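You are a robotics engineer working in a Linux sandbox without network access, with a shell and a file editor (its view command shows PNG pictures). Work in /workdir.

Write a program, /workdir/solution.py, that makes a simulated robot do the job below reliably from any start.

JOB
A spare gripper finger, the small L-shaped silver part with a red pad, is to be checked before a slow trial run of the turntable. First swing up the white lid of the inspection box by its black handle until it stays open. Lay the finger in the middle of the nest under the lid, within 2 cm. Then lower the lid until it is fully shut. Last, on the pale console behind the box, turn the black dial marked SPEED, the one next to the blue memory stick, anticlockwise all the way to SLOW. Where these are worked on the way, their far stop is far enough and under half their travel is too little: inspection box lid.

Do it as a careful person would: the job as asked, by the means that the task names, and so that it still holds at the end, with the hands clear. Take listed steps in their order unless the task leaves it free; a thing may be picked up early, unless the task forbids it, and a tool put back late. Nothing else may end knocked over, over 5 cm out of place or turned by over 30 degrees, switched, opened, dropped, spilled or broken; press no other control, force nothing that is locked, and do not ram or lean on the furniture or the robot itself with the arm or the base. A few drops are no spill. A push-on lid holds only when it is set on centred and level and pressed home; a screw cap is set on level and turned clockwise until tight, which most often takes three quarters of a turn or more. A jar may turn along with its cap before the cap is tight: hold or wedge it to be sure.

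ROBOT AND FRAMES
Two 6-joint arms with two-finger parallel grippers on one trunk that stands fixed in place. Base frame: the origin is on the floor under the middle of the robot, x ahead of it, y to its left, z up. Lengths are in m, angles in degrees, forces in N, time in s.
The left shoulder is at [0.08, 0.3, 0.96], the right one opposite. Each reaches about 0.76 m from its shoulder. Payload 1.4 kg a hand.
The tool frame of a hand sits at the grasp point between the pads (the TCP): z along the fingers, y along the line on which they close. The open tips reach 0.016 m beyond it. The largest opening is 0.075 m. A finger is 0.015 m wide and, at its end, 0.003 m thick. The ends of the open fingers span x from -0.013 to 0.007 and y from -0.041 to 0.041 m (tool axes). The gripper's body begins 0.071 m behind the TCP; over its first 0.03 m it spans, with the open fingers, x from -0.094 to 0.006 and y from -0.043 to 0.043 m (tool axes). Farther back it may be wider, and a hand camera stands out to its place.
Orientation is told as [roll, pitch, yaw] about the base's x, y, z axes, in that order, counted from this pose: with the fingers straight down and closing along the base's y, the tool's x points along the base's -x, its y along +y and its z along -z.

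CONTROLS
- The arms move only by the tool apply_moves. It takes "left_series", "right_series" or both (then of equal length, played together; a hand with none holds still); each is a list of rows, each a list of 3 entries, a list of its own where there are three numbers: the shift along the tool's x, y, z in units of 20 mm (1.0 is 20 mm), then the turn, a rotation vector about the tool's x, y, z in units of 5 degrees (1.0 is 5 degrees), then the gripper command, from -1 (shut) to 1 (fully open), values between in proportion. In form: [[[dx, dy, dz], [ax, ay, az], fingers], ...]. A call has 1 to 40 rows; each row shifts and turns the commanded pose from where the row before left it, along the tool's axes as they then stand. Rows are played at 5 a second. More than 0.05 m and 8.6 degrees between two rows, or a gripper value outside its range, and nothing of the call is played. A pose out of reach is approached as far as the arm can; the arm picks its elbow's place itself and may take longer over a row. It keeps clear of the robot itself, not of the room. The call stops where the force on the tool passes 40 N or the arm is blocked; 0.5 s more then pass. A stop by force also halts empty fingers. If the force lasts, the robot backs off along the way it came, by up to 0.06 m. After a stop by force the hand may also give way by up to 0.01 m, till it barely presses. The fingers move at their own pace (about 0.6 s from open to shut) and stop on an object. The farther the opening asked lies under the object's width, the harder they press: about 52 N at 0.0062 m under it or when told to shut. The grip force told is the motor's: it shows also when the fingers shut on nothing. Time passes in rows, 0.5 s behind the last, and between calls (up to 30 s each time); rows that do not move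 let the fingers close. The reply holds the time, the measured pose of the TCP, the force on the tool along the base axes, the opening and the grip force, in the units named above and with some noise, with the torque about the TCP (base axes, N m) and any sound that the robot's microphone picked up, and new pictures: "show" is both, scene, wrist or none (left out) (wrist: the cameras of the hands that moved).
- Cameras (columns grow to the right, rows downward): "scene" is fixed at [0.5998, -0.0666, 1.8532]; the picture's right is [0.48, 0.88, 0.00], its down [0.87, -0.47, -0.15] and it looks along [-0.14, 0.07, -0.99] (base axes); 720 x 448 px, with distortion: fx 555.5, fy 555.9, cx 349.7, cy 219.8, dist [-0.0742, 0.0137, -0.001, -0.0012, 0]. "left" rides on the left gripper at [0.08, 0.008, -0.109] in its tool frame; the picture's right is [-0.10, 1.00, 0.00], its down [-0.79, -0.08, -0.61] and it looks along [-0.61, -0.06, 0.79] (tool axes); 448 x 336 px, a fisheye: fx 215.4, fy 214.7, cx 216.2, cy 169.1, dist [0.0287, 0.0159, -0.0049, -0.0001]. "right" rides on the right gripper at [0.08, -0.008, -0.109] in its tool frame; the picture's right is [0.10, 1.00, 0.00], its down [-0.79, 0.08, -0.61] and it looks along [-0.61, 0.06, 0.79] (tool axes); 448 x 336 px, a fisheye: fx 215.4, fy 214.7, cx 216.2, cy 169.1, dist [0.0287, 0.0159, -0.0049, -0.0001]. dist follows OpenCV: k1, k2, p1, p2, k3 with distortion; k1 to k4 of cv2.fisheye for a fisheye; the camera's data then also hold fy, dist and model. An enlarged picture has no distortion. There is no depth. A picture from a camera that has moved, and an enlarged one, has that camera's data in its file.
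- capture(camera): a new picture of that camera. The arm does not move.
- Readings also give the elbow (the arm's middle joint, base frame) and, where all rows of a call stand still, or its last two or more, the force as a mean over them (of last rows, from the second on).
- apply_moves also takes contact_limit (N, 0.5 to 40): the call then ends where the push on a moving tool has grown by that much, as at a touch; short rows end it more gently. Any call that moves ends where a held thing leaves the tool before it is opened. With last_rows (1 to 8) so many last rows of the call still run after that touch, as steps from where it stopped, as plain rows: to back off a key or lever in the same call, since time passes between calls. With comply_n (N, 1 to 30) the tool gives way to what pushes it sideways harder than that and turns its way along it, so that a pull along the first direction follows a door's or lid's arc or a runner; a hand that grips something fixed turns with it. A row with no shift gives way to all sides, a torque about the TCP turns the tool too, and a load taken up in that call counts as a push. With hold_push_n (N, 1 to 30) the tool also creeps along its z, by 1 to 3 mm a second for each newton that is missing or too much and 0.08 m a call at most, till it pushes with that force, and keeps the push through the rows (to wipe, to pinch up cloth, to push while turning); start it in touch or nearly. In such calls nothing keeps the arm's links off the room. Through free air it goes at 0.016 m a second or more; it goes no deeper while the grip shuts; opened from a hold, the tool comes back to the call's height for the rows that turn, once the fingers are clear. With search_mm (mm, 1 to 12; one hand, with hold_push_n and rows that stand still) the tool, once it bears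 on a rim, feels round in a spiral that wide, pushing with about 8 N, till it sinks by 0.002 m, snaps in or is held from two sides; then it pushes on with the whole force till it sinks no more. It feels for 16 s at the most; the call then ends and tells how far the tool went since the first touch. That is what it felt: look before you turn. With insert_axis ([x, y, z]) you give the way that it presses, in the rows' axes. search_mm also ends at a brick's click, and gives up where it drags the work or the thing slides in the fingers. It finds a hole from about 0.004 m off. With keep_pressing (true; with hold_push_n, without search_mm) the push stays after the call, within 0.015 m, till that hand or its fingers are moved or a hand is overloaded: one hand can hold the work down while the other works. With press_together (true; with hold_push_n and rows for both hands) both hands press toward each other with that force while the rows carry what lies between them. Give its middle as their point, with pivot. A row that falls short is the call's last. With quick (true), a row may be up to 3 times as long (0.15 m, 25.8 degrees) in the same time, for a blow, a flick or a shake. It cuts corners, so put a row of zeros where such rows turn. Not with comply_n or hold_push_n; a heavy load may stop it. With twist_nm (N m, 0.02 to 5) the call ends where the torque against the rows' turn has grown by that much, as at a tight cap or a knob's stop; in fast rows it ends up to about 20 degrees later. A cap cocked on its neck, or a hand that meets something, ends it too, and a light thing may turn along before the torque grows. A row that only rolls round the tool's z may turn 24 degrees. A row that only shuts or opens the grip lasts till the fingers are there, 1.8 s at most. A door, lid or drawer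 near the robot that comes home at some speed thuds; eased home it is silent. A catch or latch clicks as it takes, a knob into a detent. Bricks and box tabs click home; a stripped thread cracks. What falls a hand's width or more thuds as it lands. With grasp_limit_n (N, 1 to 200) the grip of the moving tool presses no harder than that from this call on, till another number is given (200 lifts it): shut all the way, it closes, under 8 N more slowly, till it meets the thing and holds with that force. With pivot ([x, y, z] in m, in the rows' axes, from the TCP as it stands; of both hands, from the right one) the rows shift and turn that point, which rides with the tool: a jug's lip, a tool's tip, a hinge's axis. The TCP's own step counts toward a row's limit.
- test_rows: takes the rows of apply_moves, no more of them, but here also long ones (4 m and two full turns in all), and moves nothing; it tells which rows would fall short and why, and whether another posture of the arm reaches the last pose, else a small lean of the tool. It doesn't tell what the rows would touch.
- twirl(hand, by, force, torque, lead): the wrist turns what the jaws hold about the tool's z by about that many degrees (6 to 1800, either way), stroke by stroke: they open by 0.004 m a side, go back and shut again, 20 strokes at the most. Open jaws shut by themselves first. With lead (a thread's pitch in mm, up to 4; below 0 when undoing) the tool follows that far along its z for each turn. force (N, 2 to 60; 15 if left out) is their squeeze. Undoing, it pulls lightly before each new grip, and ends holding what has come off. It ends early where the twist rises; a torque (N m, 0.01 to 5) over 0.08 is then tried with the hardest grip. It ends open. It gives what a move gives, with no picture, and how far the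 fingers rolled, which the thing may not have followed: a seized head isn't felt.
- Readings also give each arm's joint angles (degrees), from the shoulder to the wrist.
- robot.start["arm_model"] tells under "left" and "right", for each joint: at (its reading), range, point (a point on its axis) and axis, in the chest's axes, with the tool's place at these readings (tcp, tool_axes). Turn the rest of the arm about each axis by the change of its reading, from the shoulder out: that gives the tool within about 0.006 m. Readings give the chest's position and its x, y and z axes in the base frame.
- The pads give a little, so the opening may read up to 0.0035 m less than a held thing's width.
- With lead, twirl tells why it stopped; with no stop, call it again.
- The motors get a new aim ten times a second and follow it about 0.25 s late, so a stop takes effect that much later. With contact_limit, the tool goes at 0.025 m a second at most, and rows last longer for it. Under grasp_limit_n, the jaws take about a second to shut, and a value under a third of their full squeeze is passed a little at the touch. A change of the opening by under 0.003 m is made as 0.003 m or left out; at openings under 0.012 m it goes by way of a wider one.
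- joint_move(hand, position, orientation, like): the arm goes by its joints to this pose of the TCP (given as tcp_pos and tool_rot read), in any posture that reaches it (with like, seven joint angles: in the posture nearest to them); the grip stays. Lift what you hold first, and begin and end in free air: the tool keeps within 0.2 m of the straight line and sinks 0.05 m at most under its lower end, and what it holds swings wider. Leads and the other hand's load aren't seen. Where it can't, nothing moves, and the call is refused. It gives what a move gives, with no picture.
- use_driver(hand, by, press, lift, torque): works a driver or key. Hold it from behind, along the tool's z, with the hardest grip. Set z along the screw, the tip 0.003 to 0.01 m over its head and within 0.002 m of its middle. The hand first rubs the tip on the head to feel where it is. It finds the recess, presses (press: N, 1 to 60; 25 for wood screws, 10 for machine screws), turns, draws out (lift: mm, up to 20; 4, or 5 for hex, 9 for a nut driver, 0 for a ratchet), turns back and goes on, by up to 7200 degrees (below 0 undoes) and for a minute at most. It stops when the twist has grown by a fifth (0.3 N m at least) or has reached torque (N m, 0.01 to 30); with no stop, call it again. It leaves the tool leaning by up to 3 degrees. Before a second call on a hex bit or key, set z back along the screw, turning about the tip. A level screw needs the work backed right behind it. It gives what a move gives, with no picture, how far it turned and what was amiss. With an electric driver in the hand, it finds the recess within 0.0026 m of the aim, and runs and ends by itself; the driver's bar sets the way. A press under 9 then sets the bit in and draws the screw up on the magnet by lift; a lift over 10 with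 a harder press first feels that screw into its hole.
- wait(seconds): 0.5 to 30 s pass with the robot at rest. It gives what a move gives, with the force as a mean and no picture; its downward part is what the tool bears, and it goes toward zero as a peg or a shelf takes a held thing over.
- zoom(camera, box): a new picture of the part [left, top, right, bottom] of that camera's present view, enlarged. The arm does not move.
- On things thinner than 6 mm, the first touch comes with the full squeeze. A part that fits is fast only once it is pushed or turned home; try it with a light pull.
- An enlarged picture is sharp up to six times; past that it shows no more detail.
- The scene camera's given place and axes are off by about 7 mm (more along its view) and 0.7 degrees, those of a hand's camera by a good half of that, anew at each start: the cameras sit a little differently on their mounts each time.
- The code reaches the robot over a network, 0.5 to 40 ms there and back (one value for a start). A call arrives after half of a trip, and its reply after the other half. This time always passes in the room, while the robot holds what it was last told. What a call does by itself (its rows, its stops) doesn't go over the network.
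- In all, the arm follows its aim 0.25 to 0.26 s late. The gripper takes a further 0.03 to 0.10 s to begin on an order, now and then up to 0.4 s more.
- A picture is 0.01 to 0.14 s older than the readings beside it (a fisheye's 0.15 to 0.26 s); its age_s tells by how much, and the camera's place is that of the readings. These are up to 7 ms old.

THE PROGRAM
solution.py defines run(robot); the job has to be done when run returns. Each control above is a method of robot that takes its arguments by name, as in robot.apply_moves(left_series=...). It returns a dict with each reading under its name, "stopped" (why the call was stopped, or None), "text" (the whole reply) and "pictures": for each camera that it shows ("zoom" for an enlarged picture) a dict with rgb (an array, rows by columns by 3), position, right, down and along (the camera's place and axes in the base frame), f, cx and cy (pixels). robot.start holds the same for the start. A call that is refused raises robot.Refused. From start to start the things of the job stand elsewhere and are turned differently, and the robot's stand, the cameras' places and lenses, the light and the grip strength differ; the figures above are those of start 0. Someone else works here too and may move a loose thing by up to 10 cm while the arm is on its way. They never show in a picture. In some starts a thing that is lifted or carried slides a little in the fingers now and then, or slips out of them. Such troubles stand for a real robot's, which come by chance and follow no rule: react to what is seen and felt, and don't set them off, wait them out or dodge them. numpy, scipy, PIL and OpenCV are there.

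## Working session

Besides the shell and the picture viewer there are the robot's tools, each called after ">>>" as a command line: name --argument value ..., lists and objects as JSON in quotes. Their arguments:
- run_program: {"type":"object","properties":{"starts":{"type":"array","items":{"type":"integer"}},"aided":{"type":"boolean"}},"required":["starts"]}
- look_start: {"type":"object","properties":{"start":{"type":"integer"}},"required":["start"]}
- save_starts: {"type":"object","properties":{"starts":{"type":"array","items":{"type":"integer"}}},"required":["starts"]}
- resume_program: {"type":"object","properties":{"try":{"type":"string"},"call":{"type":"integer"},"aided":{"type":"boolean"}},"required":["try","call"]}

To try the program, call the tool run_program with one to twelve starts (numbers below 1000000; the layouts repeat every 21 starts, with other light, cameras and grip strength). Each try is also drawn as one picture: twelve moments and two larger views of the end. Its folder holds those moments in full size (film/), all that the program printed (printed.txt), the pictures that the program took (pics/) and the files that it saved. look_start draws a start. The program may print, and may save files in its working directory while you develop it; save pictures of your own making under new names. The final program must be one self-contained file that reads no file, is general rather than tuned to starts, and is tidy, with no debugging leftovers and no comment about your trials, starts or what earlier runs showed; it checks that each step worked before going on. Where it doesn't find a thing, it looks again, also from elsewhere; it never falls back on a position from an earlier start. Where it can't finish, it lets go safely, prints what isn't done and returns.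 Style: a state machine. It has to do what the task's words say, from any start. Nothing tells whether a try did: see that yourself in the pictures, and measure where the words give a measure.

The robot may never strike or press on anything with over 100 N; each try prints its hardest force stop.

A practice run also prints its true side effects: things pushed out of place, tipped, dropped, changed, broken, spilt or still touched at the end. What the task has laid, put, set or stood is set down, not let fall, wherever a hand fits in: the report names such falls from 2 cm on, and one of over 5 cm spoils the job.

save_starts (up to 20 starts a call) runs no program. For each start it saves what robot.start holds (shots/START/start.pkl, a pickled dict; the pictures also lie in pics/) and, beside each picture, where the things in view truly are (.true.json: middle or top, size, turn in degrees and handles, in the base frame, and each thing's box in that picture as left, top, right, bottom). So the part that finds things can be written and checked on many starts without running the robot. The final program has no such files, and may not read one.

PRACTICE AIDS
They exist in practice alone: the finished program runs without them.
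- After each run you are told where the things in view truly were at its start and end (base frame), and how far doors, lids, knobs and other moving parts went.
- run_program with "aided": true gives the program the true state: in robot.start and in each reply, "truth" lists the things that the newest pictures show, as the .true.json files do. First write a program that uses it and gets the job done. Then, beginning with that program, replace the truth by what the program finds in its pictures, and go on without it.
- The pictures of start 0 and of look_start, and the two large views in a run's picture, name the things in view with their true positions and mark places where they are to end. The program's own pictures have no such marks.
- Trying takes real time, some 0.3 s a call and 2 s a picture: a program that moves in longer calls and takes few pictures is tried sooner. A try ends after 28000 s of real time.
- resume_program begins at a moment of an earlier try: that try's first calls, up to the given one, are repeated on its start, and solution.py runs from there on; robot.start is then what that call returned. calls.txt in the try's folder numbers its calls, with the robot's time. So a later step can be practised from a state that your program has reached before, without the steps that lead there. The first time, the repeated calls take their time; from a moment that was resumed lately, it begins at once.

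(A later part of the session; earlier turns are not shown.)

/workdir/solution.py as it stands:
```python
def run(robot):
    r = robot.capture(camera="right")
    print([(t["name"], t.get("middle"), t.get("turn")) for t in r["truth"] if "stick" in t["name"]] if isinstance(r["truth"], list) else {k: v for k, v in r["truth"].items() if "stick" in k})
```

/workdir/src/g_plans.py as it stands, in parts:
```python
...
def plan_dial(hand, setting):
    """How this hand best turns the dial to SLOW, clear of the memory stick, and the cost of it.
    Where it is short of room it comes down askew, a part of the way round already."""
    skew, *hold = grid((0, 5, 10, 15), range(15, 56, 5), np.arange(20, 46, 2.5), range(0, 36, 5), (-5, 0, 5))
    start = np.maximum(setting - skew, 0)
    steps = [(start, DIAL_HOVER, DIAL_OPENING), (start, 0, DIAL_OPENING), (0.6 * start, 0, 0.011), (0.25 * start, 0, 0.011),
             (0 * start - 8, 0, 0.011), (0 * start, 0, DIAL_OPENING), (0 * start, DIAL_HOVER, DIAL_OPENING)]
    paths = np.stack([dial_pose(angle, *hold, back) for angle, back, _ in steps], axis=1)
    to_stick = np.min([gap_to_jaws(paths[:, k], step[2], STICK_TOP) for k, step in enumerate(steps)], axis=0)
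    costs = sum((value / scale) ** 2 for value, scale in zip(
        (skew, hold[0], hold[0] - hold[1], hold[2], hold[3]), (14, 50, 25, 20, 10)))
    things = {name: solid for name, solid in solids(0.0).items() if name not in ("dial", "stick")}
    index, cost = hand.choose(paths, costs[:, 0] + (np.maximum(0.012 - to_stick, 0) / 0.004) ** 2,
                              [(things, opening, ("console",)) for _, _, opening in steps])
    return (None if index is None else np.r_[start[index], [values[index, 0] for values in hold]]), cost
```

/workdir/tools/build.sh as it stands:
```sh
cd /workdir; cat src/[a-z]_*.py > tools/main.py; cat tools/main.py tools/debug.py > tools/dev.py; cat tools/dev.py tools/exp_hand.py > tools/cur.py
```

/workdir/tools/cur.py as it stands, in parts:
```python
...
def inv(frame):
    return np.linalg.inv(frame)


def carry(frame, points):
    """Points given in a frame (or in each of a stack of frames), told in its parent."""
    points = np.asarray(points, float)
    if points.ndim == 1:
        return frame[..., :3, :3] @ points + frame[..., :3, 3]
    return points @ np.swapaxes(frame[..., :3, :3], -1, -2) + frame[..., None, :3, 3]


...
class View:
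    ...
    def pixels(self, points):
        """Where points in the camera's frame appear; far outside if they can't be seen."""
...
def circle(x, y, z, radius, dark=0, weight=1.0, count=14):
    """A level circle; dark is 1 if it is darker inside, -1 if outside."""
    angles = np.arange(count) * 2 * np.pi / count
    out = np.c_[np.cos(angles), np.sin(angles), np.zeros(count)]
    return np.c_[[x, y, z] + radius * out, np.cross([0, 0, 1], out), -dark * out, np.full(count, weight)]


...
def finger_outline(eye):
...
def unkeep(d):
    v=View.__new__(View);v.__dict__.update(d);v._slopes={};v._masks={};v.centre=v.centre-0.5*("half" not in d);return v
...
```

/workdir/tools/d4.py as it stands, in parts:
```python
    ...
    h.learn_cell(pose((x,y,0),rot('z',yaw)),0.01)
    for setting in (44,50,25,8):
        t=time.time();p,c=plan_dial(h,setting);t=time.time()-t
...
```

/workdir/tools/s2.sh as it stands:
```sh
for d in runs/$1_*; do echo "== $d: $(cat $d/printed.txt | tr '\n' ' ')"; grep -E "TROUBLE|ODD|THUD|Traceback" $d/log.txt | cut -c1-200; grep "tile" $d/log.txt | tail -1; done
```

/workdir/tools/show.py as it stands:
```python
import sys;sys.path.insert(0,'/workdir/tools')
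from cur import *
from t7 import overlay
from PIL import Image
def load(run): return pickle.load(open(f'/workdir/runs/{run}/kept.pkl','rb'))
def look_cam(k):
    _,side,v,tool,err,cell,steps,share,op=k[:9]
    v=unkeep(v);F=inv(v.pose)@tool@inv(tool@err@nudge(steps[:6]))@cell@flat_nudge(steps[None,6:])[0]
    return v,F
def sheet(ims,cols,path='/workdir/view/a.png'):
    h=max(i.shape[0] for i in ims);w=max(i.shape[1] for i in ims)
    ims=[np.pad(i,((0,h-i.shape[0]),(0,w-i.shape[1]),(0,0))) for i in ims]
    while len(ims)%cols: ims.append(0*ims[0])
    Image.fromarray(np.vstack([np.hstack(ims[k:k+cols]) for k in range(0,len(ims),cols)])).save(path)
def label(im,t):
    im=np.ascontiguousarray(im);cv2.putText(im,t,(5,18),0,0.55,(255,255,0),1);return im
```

```bash
cd /workdir && sed -i 's|(np.maximum(0.012 - to_stick, 0) / 0.004) \*\* 2|(np.maximum(0.012 - to_stick, 0) / 0.005) ** 2|; s|\[(things, opening, ("console",)) for _, _, opening in steps\])|[(things, opening, ("console",)) for _, _, opening in steps], 0.014)|; s|(14, 50, 25, 20, 10)))|(14, 60, 35, 25, 10)))|; s|range(0, 36, 5), (-5, 0, 5))|range(0, 34, 3), (-4, 0, 4, 8))|' src/g_plans.py; sh tools/build.sh; cd tools; sed -i "s/for setting in (44,50,25,8):/for setting in (44,47,50,8):/" d4.py;  export OMP_NUM_THREADS=1 OPENBLAS_NUM_THREADS=1; timeout 570 python3 d4.py
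```

```text
a 44 [39. 30. 25.  9.  0.] 0.63 [20, 11, 17, 11, 15, 17, 15, 19, 26] spare 20 post 14 2.1s
a 47 [47.  30.  27.5 12.   0. ] 0.76 [18, 10, 15, 11, 13, 15, 12, 18, 25] spare 28 post 13 1.6s
a 50 [50. 35. 25. 12.  0.] 0.88 [19, 10, 16, 12, 15, 18, 15, 19, 26] spare 19 post 14 1.8s
a 8 [ 3. 20. 25.  3.  0.] 0.32 [25, 11, 14, 14, 15, 16, 14, 19, 26] spare 21 post 14 1.6s
b 44 [29.  55.  42.5 27.   0. ] 11.27 [7, 1, 6, 4, 1, 4, 1, 8, 17] spare 11 post 11 1.8s
b 47 [32.  55.  42.5 27.   0. ] 11.85 [7, 1, 5, 5, 1, 4, 1, 8, 17] spare 8 post 11 1.6s
b 50 [35.  25.  37.5 24.   4. ] 13.20 [7, 0, 4, 4, 2, 3, 5, 9, 17] spare 10 post 7 2.6s
b 8 [ 0. 35. 45.  0.  0.] 7.91 [15, -2, -1, -1, -1, -2, 0, 6, 15] spare 18 post 32 3.4s
b2 44 [29. 55. 45. 30.  0.] 15.37 [5, -1, 4, 4, -1, 2, 0, 6, 15] spare 5 post 9 1.5s
b2 47 [32. 25. 45. 27.  4.] 17.11 [5, -2, 2, 2, -3, -2, 0, 3, 12] spare 7 post 6 1.7s
b2 50 [35.  25.  37.5 24.   8. ] 17.68 [6, -1, 3, 3, 0, 4, 2, 8, 15] spare 5 post 5 1.5s
b2 8 [ 0.  20.  37.5  3.   8. ] 10.62 [15, 2, 0, 0, 0, 4, 1, 8, 15] spare 14 post 6 2.9s
c 44 [39. 35. 35. 18. -4.] 3.22 [14, 5, 11, 10, 10, 11, 8, 16, 24] spare 19 post 12 1.8s
c 47 [37.  30.  32.5 15.   0. ] 3.41 [15, 6, 12, 8, 9, 10, 8, 15, 22] spare 18 post 8 2.5s
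c 50 [40. 35. 35. 18. -4.] 3.79 [14, 5, 11, 10, 10, 11, 8, 16, 24] spare 19 post 10 2.2s
c 8 [ 0. 25. 35.  0. -4.] 2.31 [24, 6, 9, 10, 10, 9, 7, 16, 24] spare 19 post 19 6.8s
d 44 [34.  50.  42.5 24.  -4. ] 6.97 [10, 3, 8, 7, 3, 6, 2, 11, 20] spare 13 post 14 1.6s
d 47 [37.  50.  42.5 24.  -4. ] 7.10 [10, 4, 8, 8, 3, 6, 2, 11, 20] spare 12 post 13 1.8s
d 50 [35.  50.  42.5 24.  -4. ] 7.61 [10, 3, 8, 8, 3, 6, 2, 11, 20] spare 13 post 13 1.6s
d 8 [ 0. 25. 35.  3.  4.] 5.09 [18, 4, 3, 4, 4, 5, 6, 11, 18] spare 16 post 14 2.4s
e 44 [39. 25. 30. 12.  0.] 1.17 [18, 9, 14, 10, 11, 12, 10, 16, 23] spare 21 post 13 1.7s
e 47 [42. 25. 30. 12.  0.] 1.19 [18, 9, 14, 10, 11, 12, 10, 16, 23] spare 20 post 13 1.5s
e 50 [45. 25. 30. 12.  0.] 1.37 [18, 9, 15, 11, 11, 12, 10, 16, 23] spare 18 post 13 1.8s
e 8 [ 3.  25.  32.5  0.  -4. ] 1.05 [25, 8, 11, 12, 12, 11, 9, 17, 25] spare 21 post 24 2.2s
f 44 [44. 25. 25.  3.  0.] 0.19 [26, 17, 22, 15, 15, 16, 14, 19, 26] spare 22 post 37 1.5s
f 47 [47. 25. 25.  3.  0.] 0.20 [27, 18, 23, 16, 15, 16, 14, 19, 26] spare 21 post 34 1.8s
f 50 [50. 25. 25.  6.  0.] 0.23 [24, 15, 21, 15, 15, 16, 14, 19, 26] spare 29 post 24 1.5s
f 8 [ 8. 15. 25.  0.  0.] 0.19 [25, 11, 15, 15, 15, 15, 14, 19, 26] spare 22 post 36 1.9s
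```

```bash
cd /workdir && grep -E "swung|released|ODD" runs/036_start525/log.txt runs/036_start532/log.txt runs/036_start542/log.txt -h | cut -c1-200; cp tools/dev.py solution.py
```

```text
   swung 92.1 cmd 97.0 t 52.1 at [  11.1 -155.7  940.8] hd 5 pitch 11 aim-tool [ -3.  -6. -18.] F [-2.9, -0.6, 4.7] T [0.01, 0.32, -0.03] open 0.01 gf 20.9 []
   swung 94.6 cmd 99.5 t 54.9 at [  11.  -160.4  937.2] hd 6 pitch 10 aim-tool [ -3.  -5. -18.] F [-2.2, -0.1, 3.2] T [-0.02, 0.23, 0.07] open 0.01 gf 20.9 []
   swung 96.3 cmd 102.0 t 57.6 at [  11.4 -163.3  934.5] hd 9 pitch 8 aim-tool [ -3.  -6. -20.] F [-2.7, 1.2, 4.7] T [-0.07, 0.42, -0.11] open 0.01 gf 20.6 []
ODD right 60.4 [] [ 4. 25.  5.] [-3.  1. -0.] [  6.  43. 117. -69.  70.  82.]
   swung 96.4 cmd 104.5 t 60.4 at [  11.3 -163.5  934.1] hd 16 pitch 7 aim-tool [ -3. -10. -24.] F [-4.6, 1.4, 5.3] T [-0.1, 0.37, -0.3] open 0.0104 gf 21.5 []
   released t 63.1 at [  10.6 -161.3  935.2] hd 15 pitch 6 aim-tool [ -1.  -7. -13.] F [-0.1, 0.4, -0.4] T [-0.01, -0.01, -0.02] open 0.0381 gf 0.0 []
   swung -0.0 cmd -2.0 t 181.1 at [  9.8  37.5 919.7] hd -0 pitch 63 aim-tool [ -1.   4. -12.] F [-6.7, -6.3, -0.4] T [0.12, -0.1, -0.08] open 0.01 gf 16.1 []
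   swung -0.3 cmd -4.5 t 183.9 at [  9.8  37.8 919.1] hd -1 pitch 62 aim-tool [ -1.   7. -16.] F [-9.8, -8.3, 0.6] T [0.24, -0.04, 0.08] open 0.01 gf 16.2 []
   released t 187.0 at [ 10.7  36.2 920.2] hd -1 pitch 62 aim-tool [-1.  5. -9.] F [0.7, 0.4, -0.1] T [0.03, 0.01, 0.03] open 0.0377 gf 0.0 []
   released t 227.5 at [ -12.6 -320.   888.9] hd -37 pitch 25 aim-tool [2. 0. 3.] F [1.1, 0.4, -0.9] T [0.02, 0.01, -0.1] open 0.0281 gf 0.1 []
   swung 91.2 cmd 97.0 t 51.3 at [  -1.5 -152.5  940.5] hd 7 pitch 12 aim-tool [  1.  -9. -18.] F [-1.9, 0.4, 3.6] T [-0.06, 0.34, -0.02] open 0.01 gf 18.1 []
   swung 92.7 cmd 99.5 t 54.1 at [  -1.9 -155.1  937.8] hd 9 pitch 10 aim-tool [  1. -11. -20.] F [-2.3, -0.3, 4.3] T [-0.03, 0.38, 0.06] open 0.01 gf 18.2 []
   swung 94.9 cmd 102.0 t 56.8 at [  -1.8 -159.2  934.7] hd 11 pitch 9 aim-tool [  1. -10. -21.] F [-3.8, -0.8, 4.3] T [-0.08, 0.37, -0.05] open 0.01 gf 18.6 []
ODD right 59.5 [] [10. 24.  2.] [-3.  2.  0.] [ 12.  47. 106. -64.  77.  88.]
   swung 96.5 cmd 104.5 t 59.5 at [  -1.9 -161.9  932.2] hd 16 pitch 8 aim-tool [  1. -11. -23.] F [-3.0, 1.2, 4.5] T [-0.06, 0.39, -0.06] open 0.01 gf 18.8 []
   released t 61.4 at [  -1.6 -162.   929.2] hd 13 pitch 8 aim-tool [ 0. -6. -8.] F [-2.9, -0.1, 2.1] T [0.05, 0.04, 0.06] open 0.0381 gf 0.1 []
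   swung -1.3 cmd -2.0 t 187.9 at [ -2.   41.5 919.1] hd -0 pitch 59 aim-tool [  1.   2. -12.] F [-10.2, -8.8, 0.5] T [0.18, -0.03, 0.13] open 0.01 gf 17.2 []
   swung -1.6 cmd -4.5 t 190.7 at [ -2.1  42.  918.6] hd -0 pitch 60 aim-tool [  1.   5. -17.] F [-13.5, -11.6, 1.2] T [0.14, -0.1, 0.13] open 0.01 gf 17.4 []
   released t 192.5 at [ -1.8  41.5 919.3] hd -0 pitch 60 aim-tool [ 0.  3. -9.] F [-4.6, -4.8, 1.0] T [0.0, 0.04, -0.04] open 0.0378 gf 0.0 []
   released t 232.7 at [ -12.2 -319.2  890.4] hd -35 pitch 36 aim-tool [-0.  1.  3.] F [5.1, 1.4, -0.3] T [-0.01, 0.02, -0.05] open 0.0275 gf 0.3 []
   swung 95.2 cmd 97.0 t 58.4 at [  12.3 -159.   933.5] hd 2 pitch 12 aim-tool [ 0. -4. -6.] F [-5.0, 1.3, 2.4] T [-0.28, 0.08, -0.24] open 0.01 gf 19.1 []
   swung 95.6 cmd 99.5 t 61.2 at [  12.2 -159.9  933.2] hd 7 pitch 10 aim-tool [  2.  -6. -10.] F [-5.1, 0.8, 3.5] T [-0.28, 0.12, -0.27] open 0.01 gf 20.2 []
   released t 63.5 at [  12.1 -159.   933.5] hd 7 pitch 10 aim-tool [ 2. -4. -5.] F [-0.6, 0.6, 0.5] T [0.0, -0.01, 0.0] open 0.038 gf 0.0 []
   swung -1.4 cmd -2.0 t 183.7 at [  9.8  38.  916.2] hd -1 pitch 61 aim-tool [-3.  1. -8.] F [-3.5, -5.8, 6.0] T [0.08, 0.22, 0.25] open 0.01 gf 27.9 ['heard: thud']
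   swung -1.6 cmd -4.5 t 186.4 at [ 10.   38.2 915.6] hd -2 pitch 59 aim-tool [ -5.   3. -12.] F [-4.8, -6.7, 8.2] T [-0.03, 0.18, 0.19] open 0.01 gf 28.3 []
   released t 188.3 at [ 10.3  38.9 915.2] hd -2 pitch 59 aim-tool [-2.  1. -5.] F [-1.8, -2.6, 2.6] T [0.02, -0.05, -0.05] open 0.038 gf 0.0 []
   released t 237.4 at [ -12.1 -318.5  895. ] hd -38 pitch 25 aim-tool [ 1. -1. -5.] F [-0.2, 0.6, 0.5] T [0.01, 0.02, -0.05] open 0.0275 gf 0.0 []
```

>>> run_program --starts '[527,548,541,544,553,562]'

```text
start 527: the program ran to its end; ended at 257 s after 85 calls; force stops 0; side effects: none; picture: runs/038_start527/film.png
truly, at the start (base frame, m): inspection box lid middle [0.64, 0.116, 0.874], turned to -0.0 degrees (shut 0.0, open 95.0); gripper finger middle [0.721, 0.332, 0.808], turned -90.0 degrees; speed dial middle [0.632, -0.206, 0.872], turned to 50.0 degrees (shut 0.0, open 100.0); check button middle [0.59, 0.203, 0.831], slid to -0.0 (shut 0.0, open 0.003); memory stick middle [0.57, -0.206, 0.89], turned -180.0 degrees; save button middle [0.578, -0.095, 0.863], slid to -0.0 (shut 0.0, open 0.003); reset button middle [0.63, -0.095, 0.863], slid to -0.0 (shut 0.0, open 0.003); socket screw middle [0.772, 0.195, 0.805], turned 68.0 degrees; direction dial middle [0.714, -0.206, 0.872], turned to 0.0 degrees (shut 0.0, open 90.0); socket screw middle [0.778, 0.128, 0.805], turned -112.0 degrees; home button middle [0.682, -0.095, 0.863], slid to -0.0 (shut 0.0, open 0.003)
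truly, at the end (base frame, m): inspection box lid middle [0.64, 0.116, 0.874], turned to -0.0 degrees (shut 0.0, open 95.0); speed dial middle [0.632, -0.206, 0.872], turned to -0.0 degrees (shut 0.0, open 100.0); memory stick middle [0.57, -0.206, 0.89], turned -180.0 degrees; check button middle [0.59, 0.203, 0.831], slid to -0.0 (shut 0.0, open 0.003); save button middle [0.578, -0.095, 0.863], slid to -0.0 (shut 0.0, open 0.003); reset button middle [0.63, -0.095, 0.863], slid to -0.0 (shut 0.0, open 0.003); direction dial middle [0.714, -0.206, 0.872], turned to 0.0 degrees (shut 0.0, open 90.0)
truly, parts that move: inspection box lid turns from 0 (shut) to 95 (open) degrees: -0 at the start, -0 to 95 on the way, -0 at the end; speed dial turns from 0 (shut) to 100 (open) degrees: 50 at the start, -0 to 50 on the way, -0 at the end; check button slides from 0 (shut) to 3 (open) mm: -0 at the start, -0 to -0 on the way, -0 at the end; save button slides from 0 (shut) to 3 (open) mm: -0 at the start, -0 to -0 on the way, -0 at the end; reset button slides from 0 (shut) to 3 (open) mm: -0 at the start, -0 to -0 on the way, -0 at the end; direction dial turns from 0 (shut) to 90 (open) degrees: 0 at the start, 0 to 0 on the way, 0 at the end; home button slides from 0 (shut) to 3 (open) mm: -0 at the start, -0 to -0 on the way, -0 at the end; start button slides from 0 (shut) to 3 (open) mm: -0 at the start, -0 to -0 on the way, -0 at the end

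start 548: the program ran to its end; ended at 268 s after 86 calls; force stops 0; side effects: none; picture: runs/038_start548/film.png
truly, at the start (base frame, m): inspection box lid middle [0.64, 0.116, 0.874], turned to -0.0 degrees (shut 0.0, open 95.0); gripper finger middle [0.721, 0.332, 0.808], turned -90.0 degrees; speed dial middle [0.632, -0.206, 0.872], turned to 50.0 degrees (shut 0.0, open 100.0); check button middle [0.59, 0.203, 0.831], slid to -0.0 (shut 0.0, open 0.003); memory stick middle [0.57, -0.206, 0.89], turned -180.0 degrees; save button middle [0.578, -0.095, 0.863], slid to -0.0 (shut 0.0, open 0.003); reset button middle [0.63, -0.095, 0.863], slid to -0.0 (shut 0.0, open 0.003); socket screw middle [0.772, 0.195, 0.805], turned 68.0 degrees; direction dial middle [0.714, -0.206, 0.872], turned to 0.0 degrees (shut 0.0, open 90.0); home button middle [0.682, -0.095, 0.863], slid to -0.0 (shut 0.0, open 0.003); socket screw middle [0.778, 0.128, 0.805], turned -112.0 degrees
truly, at the end (base frame, m): inspection box lid middle [0.64, 0.116, 0.874], turned to -0.0 degrees (shut 0.0, open 95.0); speed dial middle [0.632, -0.206, 0.872], turned to -0.0 degrees (shut 0.0, open 100.0); memory stick middle [0.57, -0.206, 0.89], turned -180.0 degrees; check button middle [0.59, 0.203, 0.831], slid to -0.0 (shut 0.0, open 0.003); save button middle [0.578, -0.095, 0.863], slid to -0.0 (shut 0.0, open 0.003); reset button middle [0.63, -0.095, 0.863], slid to -0.0 (shut 0.0, open 0.003); direction dial middle [0.714, -0.206, 0.872], turned to 0.0 degrees (shut 0.0, open 90.0)
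truly, parts that move: inspection box lid turns from 0 (shut) to 95 (open) degrees: -0 at the start, -0 to 95 on the way, -0 at the end; speed dial turns from 0 (shut) to 100 (open) degrees: 50 at the start, -0 to 50 on the way, -0 at the end; check button slides from 0 (shut) to 3 (open) mm: -0 at the start, -0 to -0 on the way, -0 at the end; save button slides from 0 (shut) to 3 (open) mm: -0 at the start, -0 to -0 on the way, -0 at the end; reset button slides from 0 (shut) to 3 (open) mm: -0 at the start, -0 to -0 on the way, -0 at the end; direction dial turns from 0 (shut) to 90 (open) degrees: 0 at the start, 0 to 0 on the way, 0 at the end; home button slides from 0 (shut) to 3 (open) mm: -0 at the start, -0 to -0 on the way, -0 at the end; start button slides from 0 (shut) to 3 (open) mm: -0 at the start, -0 to -0 on the way, -0 at the end

start 541: the program ran to its end; ended at 282 s after 92 calls; force stops 0; side effects: none; picture: runs/038_start541/film.png
truly, at the start (base frame, m): inspection box lid middle [0.64, 0.116, 0.874], turned to -0.0 degrees (shut 0.0, open 95.0); gripper finger middle [0.642, 0.271, 0.808], turned -90.0 degrees; speed dial middle [0.632, -0.206, 0.872], turned to 50.0 degrees (shut 0.0, open 100.0); check button middle [0.59, 0.203, 0.831], slid to -0.0 (shut 0.0, open 0.003); memory stick middle [0.57, -0.206, 0.89], turned -180.0 degrees; save button middle [0.578, -0.095, 0.863], slid to -0.0 (shut 0.0, open 0.003); reset button middle [0.63, -0.095, 0.863], slid to -0.0 (shut 0.0, open 0.003); socket screw middle [0.772, 0.195, 0.805], turned 68.0 degrees; direction dial middle [0.714, -0.206, 0.872], turned to 0.0 degrees (shut 0.0, open 90.0); socket screw middle [0.778, 0.128, 0.805], turned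 -112.0 degrees; home button middle [0.682, -0.095, 0.863], slid to -0.0 (shut 0.0, open 0.003)
truly, at the end (base frame, m): inspection box lid middle [0.64, 0.116, 0.874], turned to -0.0 degrees (shut 0.0, open 95.0); speed dial middle [0.632, -0.206, 0.872], turned to -0.0 degrees (shut 0.0, open 100.0); memory stick middle [0.57, -0.206, 0.89], turned -180.0 degrees; check button middle [0.59, 0.203, 0.831], slid to -0.0 (shut 0.0, open 0.003); save button middle [0.578, -0.095, 0.863], slid to -0.0 (shut 0.0, open 0.003); reset button middle [0.63, -0.095, 0.863], slid to -0.0 (shut 0.0, open 0.003); direction dial middle [0.714, -0.206, 0.872], turned to 0.0 degrees (shut 0.0, open 90.0)
truly, parts that move: inspection box lid turns from 0 (shut) to 95 (open) degrees: -0 at the start, -0 to 95 on the way, -0 at the end; speed dial turns from 0 (shut) to 100 (open) degrees: 50 at the start, -0 to 50 on the way, -0 at the end; check button slides from 0 (shut) to 3 (open) mm: -0 at the start, -0 to -0 on the way, -0 at the end; save button slides from 0 (shut) to 3 (open) mm: -0 at the start, -0 to -0 on the way, -0 at the end; reset button slides from 0 (shut) to 3 (open) mm: -0 at the start, -0 to -0 on the way, -0 at the end; direction dial turns from 0 (shut) to 90 (open) degrees: 0 at the start, 0 to 0 on the way, 0 at the end; home button slides from 0 (shut) to 3 (open) mm: -0 at the start, -0 to -0 on the way, -0 at the end; start button slides from 0 (shut) to 3 (open) mm: -0 at the start, -0 to -0 on the way, -0 at the end
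Could not lay the finger in the nest: the left arm stopped short (stopped in row 6 (left hand): the held thing left the tool; the commanded pose is now the measured one).

start 544: the program ran to its end; ended at 249 s after 81 calls; force stops 0; side effects: none; picture: runs/038_start544/film.png
truly, at the start (base frame, m): inspection box lid middle [0.64, 0.116, 0.874], turned to -0.0 degrees (shut 0.0, open 95.0); gripper finger middle [0.686, 0.327, 0.808], turned -90.0 degrees; speed dial middle [0.632, -0.206, 0.872], turned to 50.0 degrees (shut 0.0, open 100.0); check button middle [0.59, 0.203, 0.831], slid to -0.0 (shut 0.0, open 0.003); memory stick middle [0.57, -0.206, 0.89], turned -180.0 degrees; save button middle [0.578, -0.095, 0.863], slid to -0.0 (shut 0.0, open 0.003); reset button middle [0.63, -0.095, 0.863], slid to -0.0 (shut 0.0, open 0.003); socket screw middle [0.772, 0.195, 0.805], turned 68.0 degrees; direction dial middle [0.714, -0.206, 0.872], turned to 0.0 degrees (shut 0.0, open 90.0); socket screw middle [0.778, 0.128, 0.805], turned -112.0 degrees; home button middle [0.682, -0.095, 0.863], slid to -0.0 (shut 0.0, open 0.003)
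truly, at the end (base frame, m): inspection box lid middle [0.64, 0.116, 0.874], turned to -0.0 degrees (shut 0.0, open 95.0); speed dial middle [0.632, -0.206, 0.872], turned to -0.0 degrees (shut 0.0, open 100.0); memory stick middle [0.57, -0.206, 0.89], turned -180.0 degrees; check button middle [0.59, 0.203, 0.831], slid to -0.0 (shut 0.0, open 0.003); save button middle [0.578, -0.095, 0.863], slid to -0.0 (shut 0.0, open 0.003); reset button middle [0.63, -0.095, 0.863], slid to -0.0 (shut 0.0, open 0.003)
truly, parts that move: inspection box lid turns from 0 (shut) to 95 (open) degrees: -0 at the start, -0 to 95 on the way, -0 at the end; speed dial turns from 0 (shut) to 100 (open) degrees: 50 at the start, -0 to 50 on the way, -0 at the end; check button slides from 0 (shut) to 3 (open) mm: -0 at the start, -0 to -0 on the way, -0 at the end; save button slides from 0 (shut) to 3 (open) mm: -0 at the start, -0 to -0 on the way, -0 at the end; reset button slides from 0 (shut) to 3 (open) mm: -0 at the start, -0 to -0 on the way, -0 at the end; direction dial turns from 0 (shut) to 90 (open) degrees: 0 at the start, 0 to 0 on the way, 0 at the end; home button slides from 0 (shut) to 3 (open) mm: -0 at the start, -0 to -0 on the way, -0 at the end; start button slides from 0 (shut) to 3 (open) mm: -0 at the start, -0 to -0 on the way, -0 at the end

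start 553: the program ran to its end; ended at 263 s after 84 calls; force stops 0; side effects: none; picture: runs/038_start553/film.png
truly, at the start (base frame, m): inspection box lid middle [0.64, 0.066, 0.874], turned to -0.0 degrees (shut 0.0, open 95.0); gripper finger middle [0.64, 0.256, 0.808], turned -90.0 degrees; speed dial middle [0.632, -0.256, 0.872], turned to 50.0 degrees (shut 0.0, open 100.0); check button middle [0.59, 0.153, 0.831], slid to -0.0 (shut 0.0, open 0.003); memory stick middle [0.57, -0.256, 0.89], turned -180.0 degrees; save button middle [0.578, -0.145, 0.863], slid to -0.0 (shut 0.0, open 0.003); reset button middle [0.63, -0.145, 0.863], slid to -0.0 (shut 0.0, open 0.003); home button middle [0.682, -0.145, 0.863], slid to -0.0 (shut 0.0, open 0.003); direction dial middle [0.714, -0.256, 0.872], turned to 0.0 degrees (shut 0.0, open 90.0); socket screw middle [0.772, 0.145, 0.805], turned 68.0 degrees
truly, at the end (base frame, m): inspection box lid middle [0.64, 0.066, 0.874], turned to -0.0 degrees (shut 0.0, open 95.0); gripper finger middle [0.641, 0.061, 0.832], turned -150.0 degrees; inspection box nest top [0.64, 0.063, 0.824], turned -180.0 degrees; speed dial middle [0.632, -0.256, 0.872], turned to -0.0 degrees (shut 0.0, open 100.0); memory stick middle [0.57, -0.256, 0.89], turned -180.0 degrees; save button middle [0.578, -0.145, 0.863], slid to -0.0 (shut 0.0, open 0.003); check button middle [0.59, 0.153, 0.831], slid to -0.0 (shut 0.0, open 0.003); reset button middle [0.63, -0.145, 0.863], slid to -0.0 (shut 0.0, open 0.003); home button middle [0.682, -0.145, 0.863], slid to -0.0 (shut 0.0, open 0.003); direction dial middle [0.714, -0.256, 0.872], turned to 0.0 degrees (shut 0.0, open 90.0)
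truly, parts that move: inspection box lid turns from 0 (shut) to 95 (open) degrees: -0 at the start, -0 to 95 on the way, -0 at the end; speed dial turns from 0 (shut) to 100 (open) degrees: 50 at the start, -0 to 50 on the way, -0 at the end; check button slides from 0 (shut) to 3 (open) mm: -0 at the start, -0 to -0 on the way, -0 at the end; save button slides from 0 (shut) to 3 (open) mm: -0 at the start, -0 to -0 on the way, -0 at the end; reset button slides from 0 (shut) to 3 (open) mm: -0 at the start, -0 to -0 on the way, -0 at the end; home button slides from 0 (shut) to 3 (open) mm: -0 at the start, -0 to -0 on the way, -0 at the end; direction dial turns from 0 (shut) to 90 (open) degrees: 0 at the start, 0 to 0 on the way, 0 at the end; start button slides from 0 (shut) to 3 (open) mm: -0 at the start, -0 to -0 on the way, -0 at the end

start 562: the program ran to its end; ended at 283 s after 92 calls; force stops 0; side effects: none; picture: runs/038_start562/film.png
truly, at the start (base frame, m): inspection box lid middle [0.64, 0.116, 0.874], turned to -0.0 degrees (shut 0.0, open 95.0); gripper finger middle [0.642, 0.271, 0.808], turned -90.0 degrees; speed dial middle [0.632, -0.206, 0.872], turned to 50.0 degrees (shut 0.0, open 100.0); check button middle [0.59, 0.203, 0.831], slid to -0.0 (shut 0.0, open 0.003); memory stick middle [0.57, -0.206, 0.89], turned -180.0 degrees; save button middle [0.578, -0.095, 0.863], slid to -0.0 (shut 0.0, open 0.003); reset button middle [0.63, -0.095, 0.863], slid to -0.0 (shut 0.0, open 0.003); socket screw middle [0.772, 0.195, 0.805], turned 68.0 degrees; direction dial middle [0.714, -0.206, 0.872], turned to 0.0 degrees (shut 0.0, open 90.0); socket screw middle [0.778, 0.128, 0.805], turned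 -112.0 degrees; home button middle [0.682, -0.095, 0.863], slid to -0.0 (shut 0.0, open 0.003)
truly, at the end (base frame, m): inspection box lid middle [0.64, 0.116, 0.874], turned to -0.0 degrees (shut 0.0, open 95.0); speed dial middle [0.632, -0.206, 0.872], turned to -0.0 degrees (shut 0.0, open 100.0); memory stick middle [0.57, -0.206, 0.89], turned -180.0 degrees; check button middle [0.59, 0.203, 0.831], slid to -0.0 (shut 0.0, open 0.003); save button middle [0.578, -0.095, 0.863], slid to -0.0 (shut 0.0, open 0.003); reset button middle [0.63, -0.095, 0.863], slid to -0.0 (shut 0.0, open 0.003); direction dial middle [0.714, -0.206, 0.872], turned to 0.0 degrees (shut 0.0, open 90.0)
truly, parts that move: inspection box lid turns from 0 (shut) to 95 (open) degrees: -0 at the start, -0 to 95 on the way, -0 at the end; speed dial turns from 0 (shut) to 100 (open) degrees: 50 at the start, -0 to 50 on the way, -0 at the end; check button slides from 0 (shut) to 3 (open) mm: -0 at the start, -0 to -0 on the way, -0 at the end; save button slides from 0 (shut) to 3 (open) mm: -0 at the start, -0 to -0 on the way, -0 at the end; reset button slides from 0 (shut) to 3 (open) mm: -0 at the start, -0 to -0 on the way, -0 at the end; direction dial turns from 0 (shut) to 90 (open) degrees: 0 at the start, 0 to 0 on the way, 0 at the end; home button slides from 0 (shut) to 3 (open) mm: -0 at the start, -0 to -0 on the way, -0 at the end; start button slides from 0 (shut) to 3 (open) mm: -0 at the start, -0 to -0 on the way, -0 at the end
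Could not pick up the finger: the jaws missed the finger.
```

```bash
cd /workdir && sh tools/s2.sh 038 | cut -c1-150; sed -n '/^FIND_FINGER/,/^SHUT_LID/p' runs/038_start562/log.txt | cut -c1-220; echo; sed -n '/^FIND_FINGER/,/^SHUT_LID/p' runs/038_start541/log.txt | grep -vE "mount|travel|settle" | cut -c1-200
```

```text
== runs/038_start527: 
   tile [0.  0.  0.8] share 0.48 [  2.5  -1.4 831.8] yaw -58 up 1
== runs/038_start541: Could not lay the finger in the nest: the left arm stopped short (stopped in row 6 (left hand): the held thing left the tool; th
TROUBLE the left arm stopped short (stopped in row 6 (left hand): the held thing left the tool; the commanded pose is now the measured one)
   tile [0.  0.  0.8] share 0.45 [  3.7   0.3 831.9] yaw -50 up 1
== runs/038_start544: 
THUD 165.1
   tile [0.  0.  0.8] share 0.45 [  0.4  -4.2 832. ] yaw -61 up 1
== runs/038_start548: 
   tile [0.  0.  0.8] share 0.44 [  2.2  -4.5 831.8] yaw -61 up 1
== runs/038_start553: 
   tile [0.  0.  0.8] share 0.40 [  1.4  -5.5 831.8] yaw -60 up 1
== runs/038_start562: Could not pick up the finger: the jaws missed the finger. 
ODD left 58.4 [] [14. 22.  6.] [-1.  2. -3.] [  46.   75.   56.  -46.  142. -107.]
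TROUBLE the jaws missed the finger
   tile [0.  0.  0.8] share 0.43 [  3.4  -2.3 831.9] yaw -60 up 1
FIND_FINGER 77.5 11.3
   tile [0.04 0.22 0.8 ] share 0.42 [  6.3 160.2 827.4] yaw -88 up -0
TAKE_FINGER 85.6 11.3
  plan left 1.0241082345286472 (0.016, 0.038, 'hd -0 pitch 40', 'hd -0 pitch 40')
      travel [-2.  -0.4 -5.4] [ 0.   0.4  0.2  0.2 -0.1  0.2] [ 1.  1. -1. -1. -1. -1.]
   look left moved [ 1.5 -2.2  1.4] dq [-0.1 -0.2 -0.2  0.  -0.2  1.4] share [0.32] mount 0.73
   close share 0.32 [  8.1 161.7 827.9] yaw -89 up -0
      approach [ 0.1 -0.   0.4] [-0.3, 0.2, 2.2]
   at finger t 103.2 at [ -7.2 162.  835.1] hd -1 pitch 40 aim-tool [-3.  1. -9.] F [-0.3, 0.2, 2.2] T [-0.02, 0.07, 0.0] open 0.039 gf 0.0 []
   gripped t 105.5 at [ -7.1 161.9 833.8] hd -1 pitch 40 aim-tool [-3.  1. -8.] F [-1.5, -0.3, 0.8] T [-0.04, 0.01, 0.0] open 0.0 gf 29.1 []
TROUBLE the jaws missed the finger
FIND_FINGER 109.4 11.3
   tile [0.   0.16 0.8 ] share 0.43 [ 63.  186.7 808.1] yaw -1 up 1
TAKE_FINGER 113.9 11.3
  plan left 3.159397091525696 (0.03, 0.052, 'hd -1 pitch 46', 'hd -60 pitch 46')
      travel [-0.5 -1.  -5.9] [ 0.1  0.8 -0.5  0.4 -0.1 -0.1] [-1.  1. -1. -1. -1. -1.]
   look left moved [ 0.1  0.5 -0.5] dq [-0.2 -0.1 -0.3 -0.1 -0.3  1.4] share [0.3] mount 0.73
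   close share 0.39 [ 62.5 187.5 809. ] yaw -1 up 1
      approach [-0.4 -0.4  0.4] [-0.1, -0.2, 1.9]
   at finger t 130.7 at [ 32.4 187.6 820.7] hd -1 pitch 46 aim-tool [-3.  1. -9.] F [-0.1, -0.2, 1.9] T [0.0, 0.04, 0.02] open 0.0518 gf 0.0 []
   gripped t 132.8 at [ 32.2 188.1 818.9] hd -1 pitch 46 aim-tool [-3.  1. -8.] F [-3.5, -0.7, 1.2] T [-0.06, 0.04, 0.03] open 0.0294 gf 28.1 []
LAY_FINGER 132.8 11.3
   lifted t 134.2 at [ 30.8 188.4 837.2] hd -1 pitch 46 aim-tool [ 2.  1. 10.] F [-0.6, 0.6, -3.0] T [0.04, -0.05, 0.05] open 0.0294 gf 28.4 []
   carried t 137.9 at [-13.6  24.5 862.6] hd -60 pitch 46 aim-tool [-2. -2. -6.] F [1.2, -0.1, 0.9] T [0.05, 0.07, 0.05] open 0.0294 gf 28.0 []
   look left moved [-1.2  1.1 -1.5] dq [-0.3 -0.1 -0.2  0.2 -0.5  1.5] share [0.34] mount 0.73
      settle [-0.9 -0.  -0.6] [-6.1, 0.7, 0.2]
   down t 143.2 at [-12.2  22.8 845.1] hd -60 pitch 47 aim-tool [ -6.  -0. -15.] F [0.5, 0.1, 2.1] T [0.0, 0.07, 0.0] open 0.0294 gf 28.3 []
FIND_FINGER 146.3 11.3
   tile [0.  0.  0.8] share 0.43 [  3.4  -2.3 831.9] yaw -60 up 1
SHUT_LID 151.4 11.3

FIND_FINGER 13.5 67.0
   tile [0.04 0.22 0.8 ] share 0.50 [  2.1 154.3 808. ] yaw 0 up 1
TAKE_FINGER 13.5 75.4
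  plan left 4.232690519170753 (0.03, 0.041999999999999996, 'hd 0 pitch 46', 'hd -60 pitch 46')
   close share 0.51 [  0.4 154.7 808.8] yaw 0 up 1
      approach [-0.7  0.6  1.1] [-1.2, 1.1, 3.0]
   at finger t 104.3 at [-30.  155.2 821.2] hd 1 pitch 46 aim-tool [-3. -1. -8.] F [-1.2, 1.1, 3.0] T [0.01, 0.05, -0.09] open 0.0421 gf 0.0 []
   gripped t 105.8 at [-31.5 154.6 819.8] hd 1 pitch 46 aim-tool [-2. -0. -7.] F [-2.9, 1.1, 1.9] T [0.02, 0.01, -0.04] open 0.0289 gf 27.8 []
LAY_FINGER 105.8 75.4
TEXT left 107.9 ['stopped in row 6 (left hand): the held thing left the tool; the commanded pose is now the measured one'] [9. 2. 7.] [0. 1. 0.] [ 4. 39. 91.  5. 94.  1.]
TROUBLE the left arm stopped short (stopped in row 6 (left hand): the held thing left the tool; the commanded pose is now the measured one)
FIND_FINGER 111.3 75.4
   tile [0.   0.16 0.8 ] share 0.50 [ -2.5 154.3 808.2] yaw 2 up 1
TAKE_FINGER 115.2 75.4
  plan left 4.241218723099734 (0.012, 0.034, 'hd 2 pitch 46', 'hd -50 pitch 46')
   close share 0.49 [ -4.  155.3 808.7] yaw 3 up 1
      approach [ 1.1 -0.7  1.4] [0.2, 0.4, 1.4]
   at finger t 131.8 at [ -8.5 163.3 821.1] hd 2 pitch 46 aim-tool [-3. -3. -9.] F [0.2, 0.4, 1.4] T [0.0, 0.07, -0.02] open 0.0348 gf 0.1 []
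   gripped t 133.7 at [ -8.7 163.2 818.9] hd 3 pitch 46 aim-tool [-3. -3. -7.] F [0.3, 0.9, 2.2] T [-0.02, 0.13, -0.04] open 0.0127 gf 29.1 []
LAY_FINGER 133.7 75.4
   lifted t 135.5 at [-10.5 162.1 853. ] hd 2 pitch 46 aim-tool [ 2. -3.  9.] F [0.6, -0.2, -2.0] T [0.01, -0.07, -0.04] open 0.0127 gf 29.0 []
   carried t 138.8 at [  3.6  11.2 862.2] hd -50 pitch 46 aim-tool [-2. -2. -6.] F [-2.3, 0.2, 0.1] T [0.08, 0.08, 0.12] open 0.0127 gf 28.6 []
   down t 143.1 at [  5.9   7.5 842.8] hd -50 pitch 47 aim-tool [ -4.   4. -13.] F [-12.7, 2.0, 1.0] T [0.03, 0.0, 0.06] open 0.0127 gf 28.4 []
FIND_FINGER 146.7 75.4
   tile [0.  0.  0.8] share 0.45 [  3.7   0.3 831.9] yaw -50 up 1
SHUT_LID 152.5 75.4
```

```bash
cd /workdir/tools && cat t7.py | head -20; cat > v1.py <<'E'
from show import *
K=load(sys.argv[1]);ims=[]
for k in K:
    if k[0] in('tile','close') and k[3] is not None:
        v=unkeep(k[1]);F=inv(k[2])@k[3]
        im=v.rgb.copy();px=v.pixels(carry(F,finger_outline(inv(F)[:3,3])[:,:3]));c=v.pixels(F[:3,3]).astype(int)
        r=90 if k[0]=='tile' else 160
        raw=np.pad(im,((r,r),(r,r),(0,0)))[c[1]:c[1]+2*r,c[0]:c[0]+2*r]
        raw=cv2.resize(raw,(360,360),interpolation=cv2.INTER_CUBIC);o=raw.copy()
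        for p in (px-c+r)*360/(2*r): cv2.circle(o,tuple(p.astype(int)),1,(0,255,0),-1)
        ims.append(np.vstack([label(raw,'%s %.2f'%(k[0],k[4])),o]))
sheet(ims[:5],min(5,len(ims)))
E
timeout 100 python3 v1.py 038_start562
```

```text
import sys;sys.path.insert(0,'/workdir/tools')
from cur import *
import time
from PIL import Image
def overlay(view,outline,frame,scale=1,col=(255,0,0)):
    im=cv2.resize((255*(view.rgb/255.)**0.7).astype(np.uint8),None,fx=scale,fy=scale,interpolation=cv2.INTER_CUBIC)
    px=view.pixels(carry(frame,outline[:,:3]));ok=view.sees(px)
    for u in px[ok]: cv2.circle(im,tuple(np.rint((u+.5)*scale-.5).astype(int).tolist()),0 if scale<2 else 1,col,-1)
    return im
if __name__=='__main__':
  cell=pose([0.59,0.066,0]);res={}
  for s in (4,8):
    out=pickle.load(open(f'/workdir/runs/009_start{s}/out.pkl','rb'));ims=[];res[s]=[]
    for o in out:
        v=View(o['w']);T=read_pose(o['r'],o['side']);mask_own_hand(v,T,0.075)
        t=time.time()
        fo=lambda X: inv(v.pose)@T@inv(nudge(X))@inv(T)@cell
        x,share,cov=fit_outline(v,lambda eye:cell_outline(eye,0),fo,[.008]*3+[.05]*3)
        F=fo(x[None])[0]
        Tt=T@nudge(x)
```

View /workdir/view/a.png

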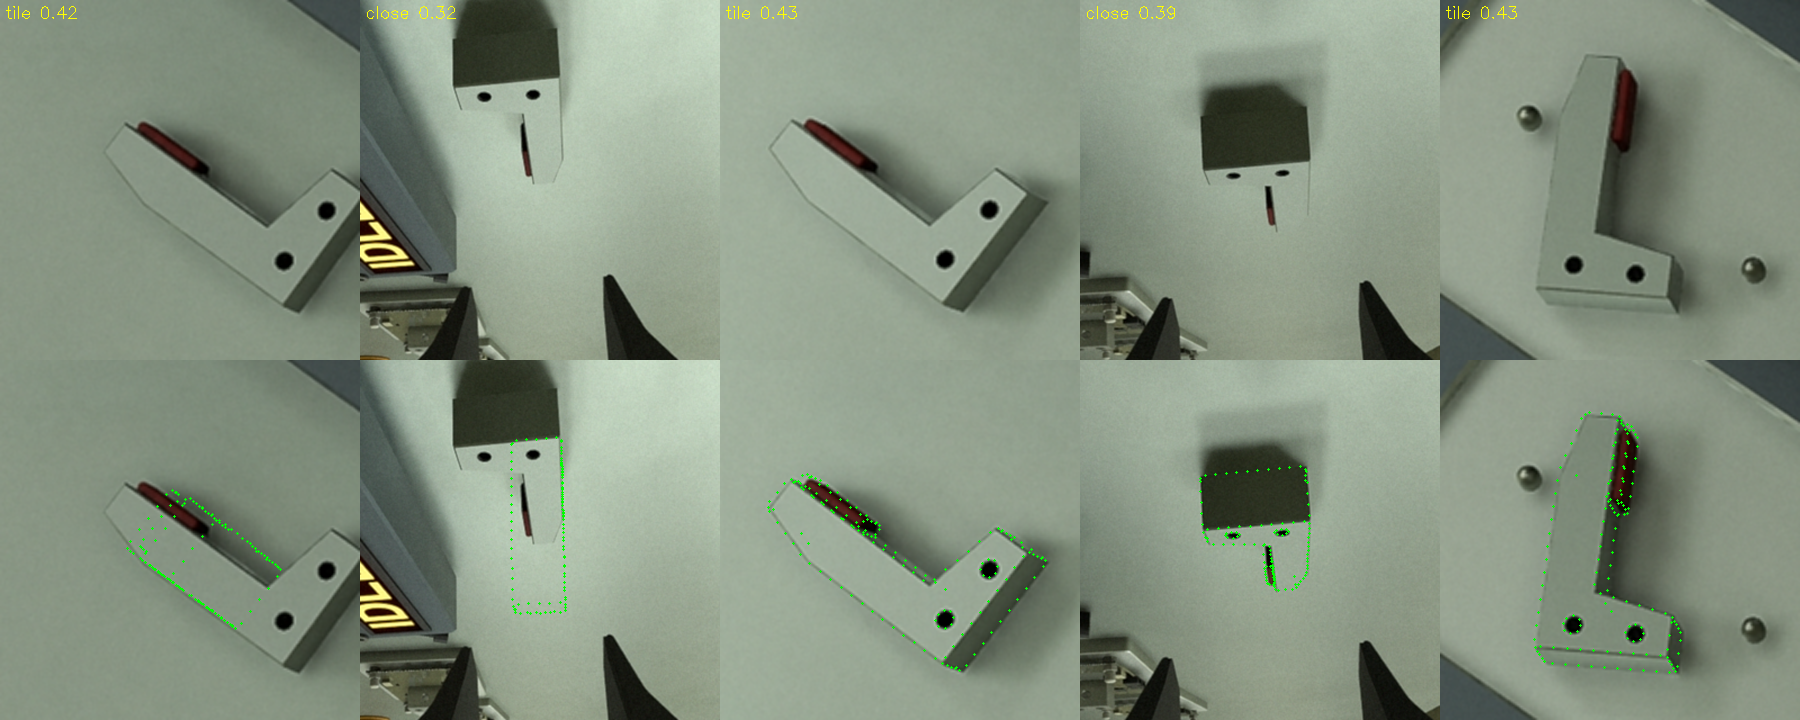

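```bash
cd /workdir && grep -E "(tile|close).*up -?0" runs/*/log.txt | cut -c1-150 | head -30; ls -d runs/0[2-3]* | wc -l; cat tools/f5.py | head -40
```

```text
runs/019_start224/log.txt:   tile [0.04 0.22 0.8 ] share 0.34 [ 32.1  80.6 843.6] yaw -179 up -0
runs/019_start224/log.txt:   close share 0.08 [ 31.   87.1 841.3] yaw 177 up -0
runs/019_start301/log.txt:   tile [0.04 0.22 0.8 ] share 0.72 [ 64.1  93.6 834.9] yaw 180 up -0
runs/019_start301/log.txt:   close share 0.12 [ 67.5  95.3 833.9] yaw -177 up -0
runs/019_start301/log.txt:   tile [0.06 0.1  0.8 ] share 0.61 [ 25.7  93.6 835.1] yaw -0 up 0
runs/019_start301/log.txt:   close share 0.62 [ 26.3  93.5 833.6] yaw 1 up -0
runs/019_start301/log.txt:   tile [0.02 0.1  0.8 ] share 0.60 [ 11.6  86.5 855.9] yaw 44 up 0
runs/019_start301/log.txt:   close share 0.43 [ 10.8  92.4 854.2] yaw -69 up -0
runs/019_start301/log.txt:   tile [0.02 0.1  0.8 ] share 0.56 [ 12.5  93.7 855.8] yaw 61 up 0
runs/019_start301/log.txt:   close share 0.49 [ 13.   93.2 855.3] yaw -119 up -0
runs/019_start301/log.txt:   tile [0.02 0.1  0.8 ] share 0.61 [ 29.   93.6 834. ] yaw -180 up -0
runs/019_start301/log.txt:   close share 0.12 [ 20.8  92.4 832.6] yaw 171 up -0
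runs/019_start303/log.txt:   tile [0.  0.  0.8] share 0.57 [ 34.   85.1 835. ] yaw 2 up -0
runs/019_start303/log.txt:   close share 0.17 [ 33.2  90.8 834.6] yaw 7 up -0
runs/027_start416/log.txt:   tile [0.16 0.   0.8 ] share 0.28 [-12.6   4.2 854.4] yaw 148 up -0
runs/027_start416/log.txt:   close share 0.12 [-13.3   9.  854.8] yaw 145 up -0
runs/038_start562/log.txt:   tile [0.04 0.22 0.8 ] share 0.42 [  6.3 160.2 827.4] yaw -88 up -0
runs/038_start562/log.txt:   close share 0.32 [  8.1 161.7 827.9] yaw -89 up -0
82
from show import *
import glob,os
runs=sorted(os.path.basename(os.path.dirname(p)) for p in glob.glob('/workdir/runs/02*/kept.pkl'))
out=[]
for run in runs:
  for k in load(run):
    if k[0] in('close','tile') and k[3] is not None:
        v=unkeep(k[1]);F=inv(k[2])@k[3]
        s=v.sees(v.pixels(carry(F,FINGER_CORE))).mean()
        if s<1: print(run,k[0],round(k[4],2),s,desc_finger(k[3]))
```

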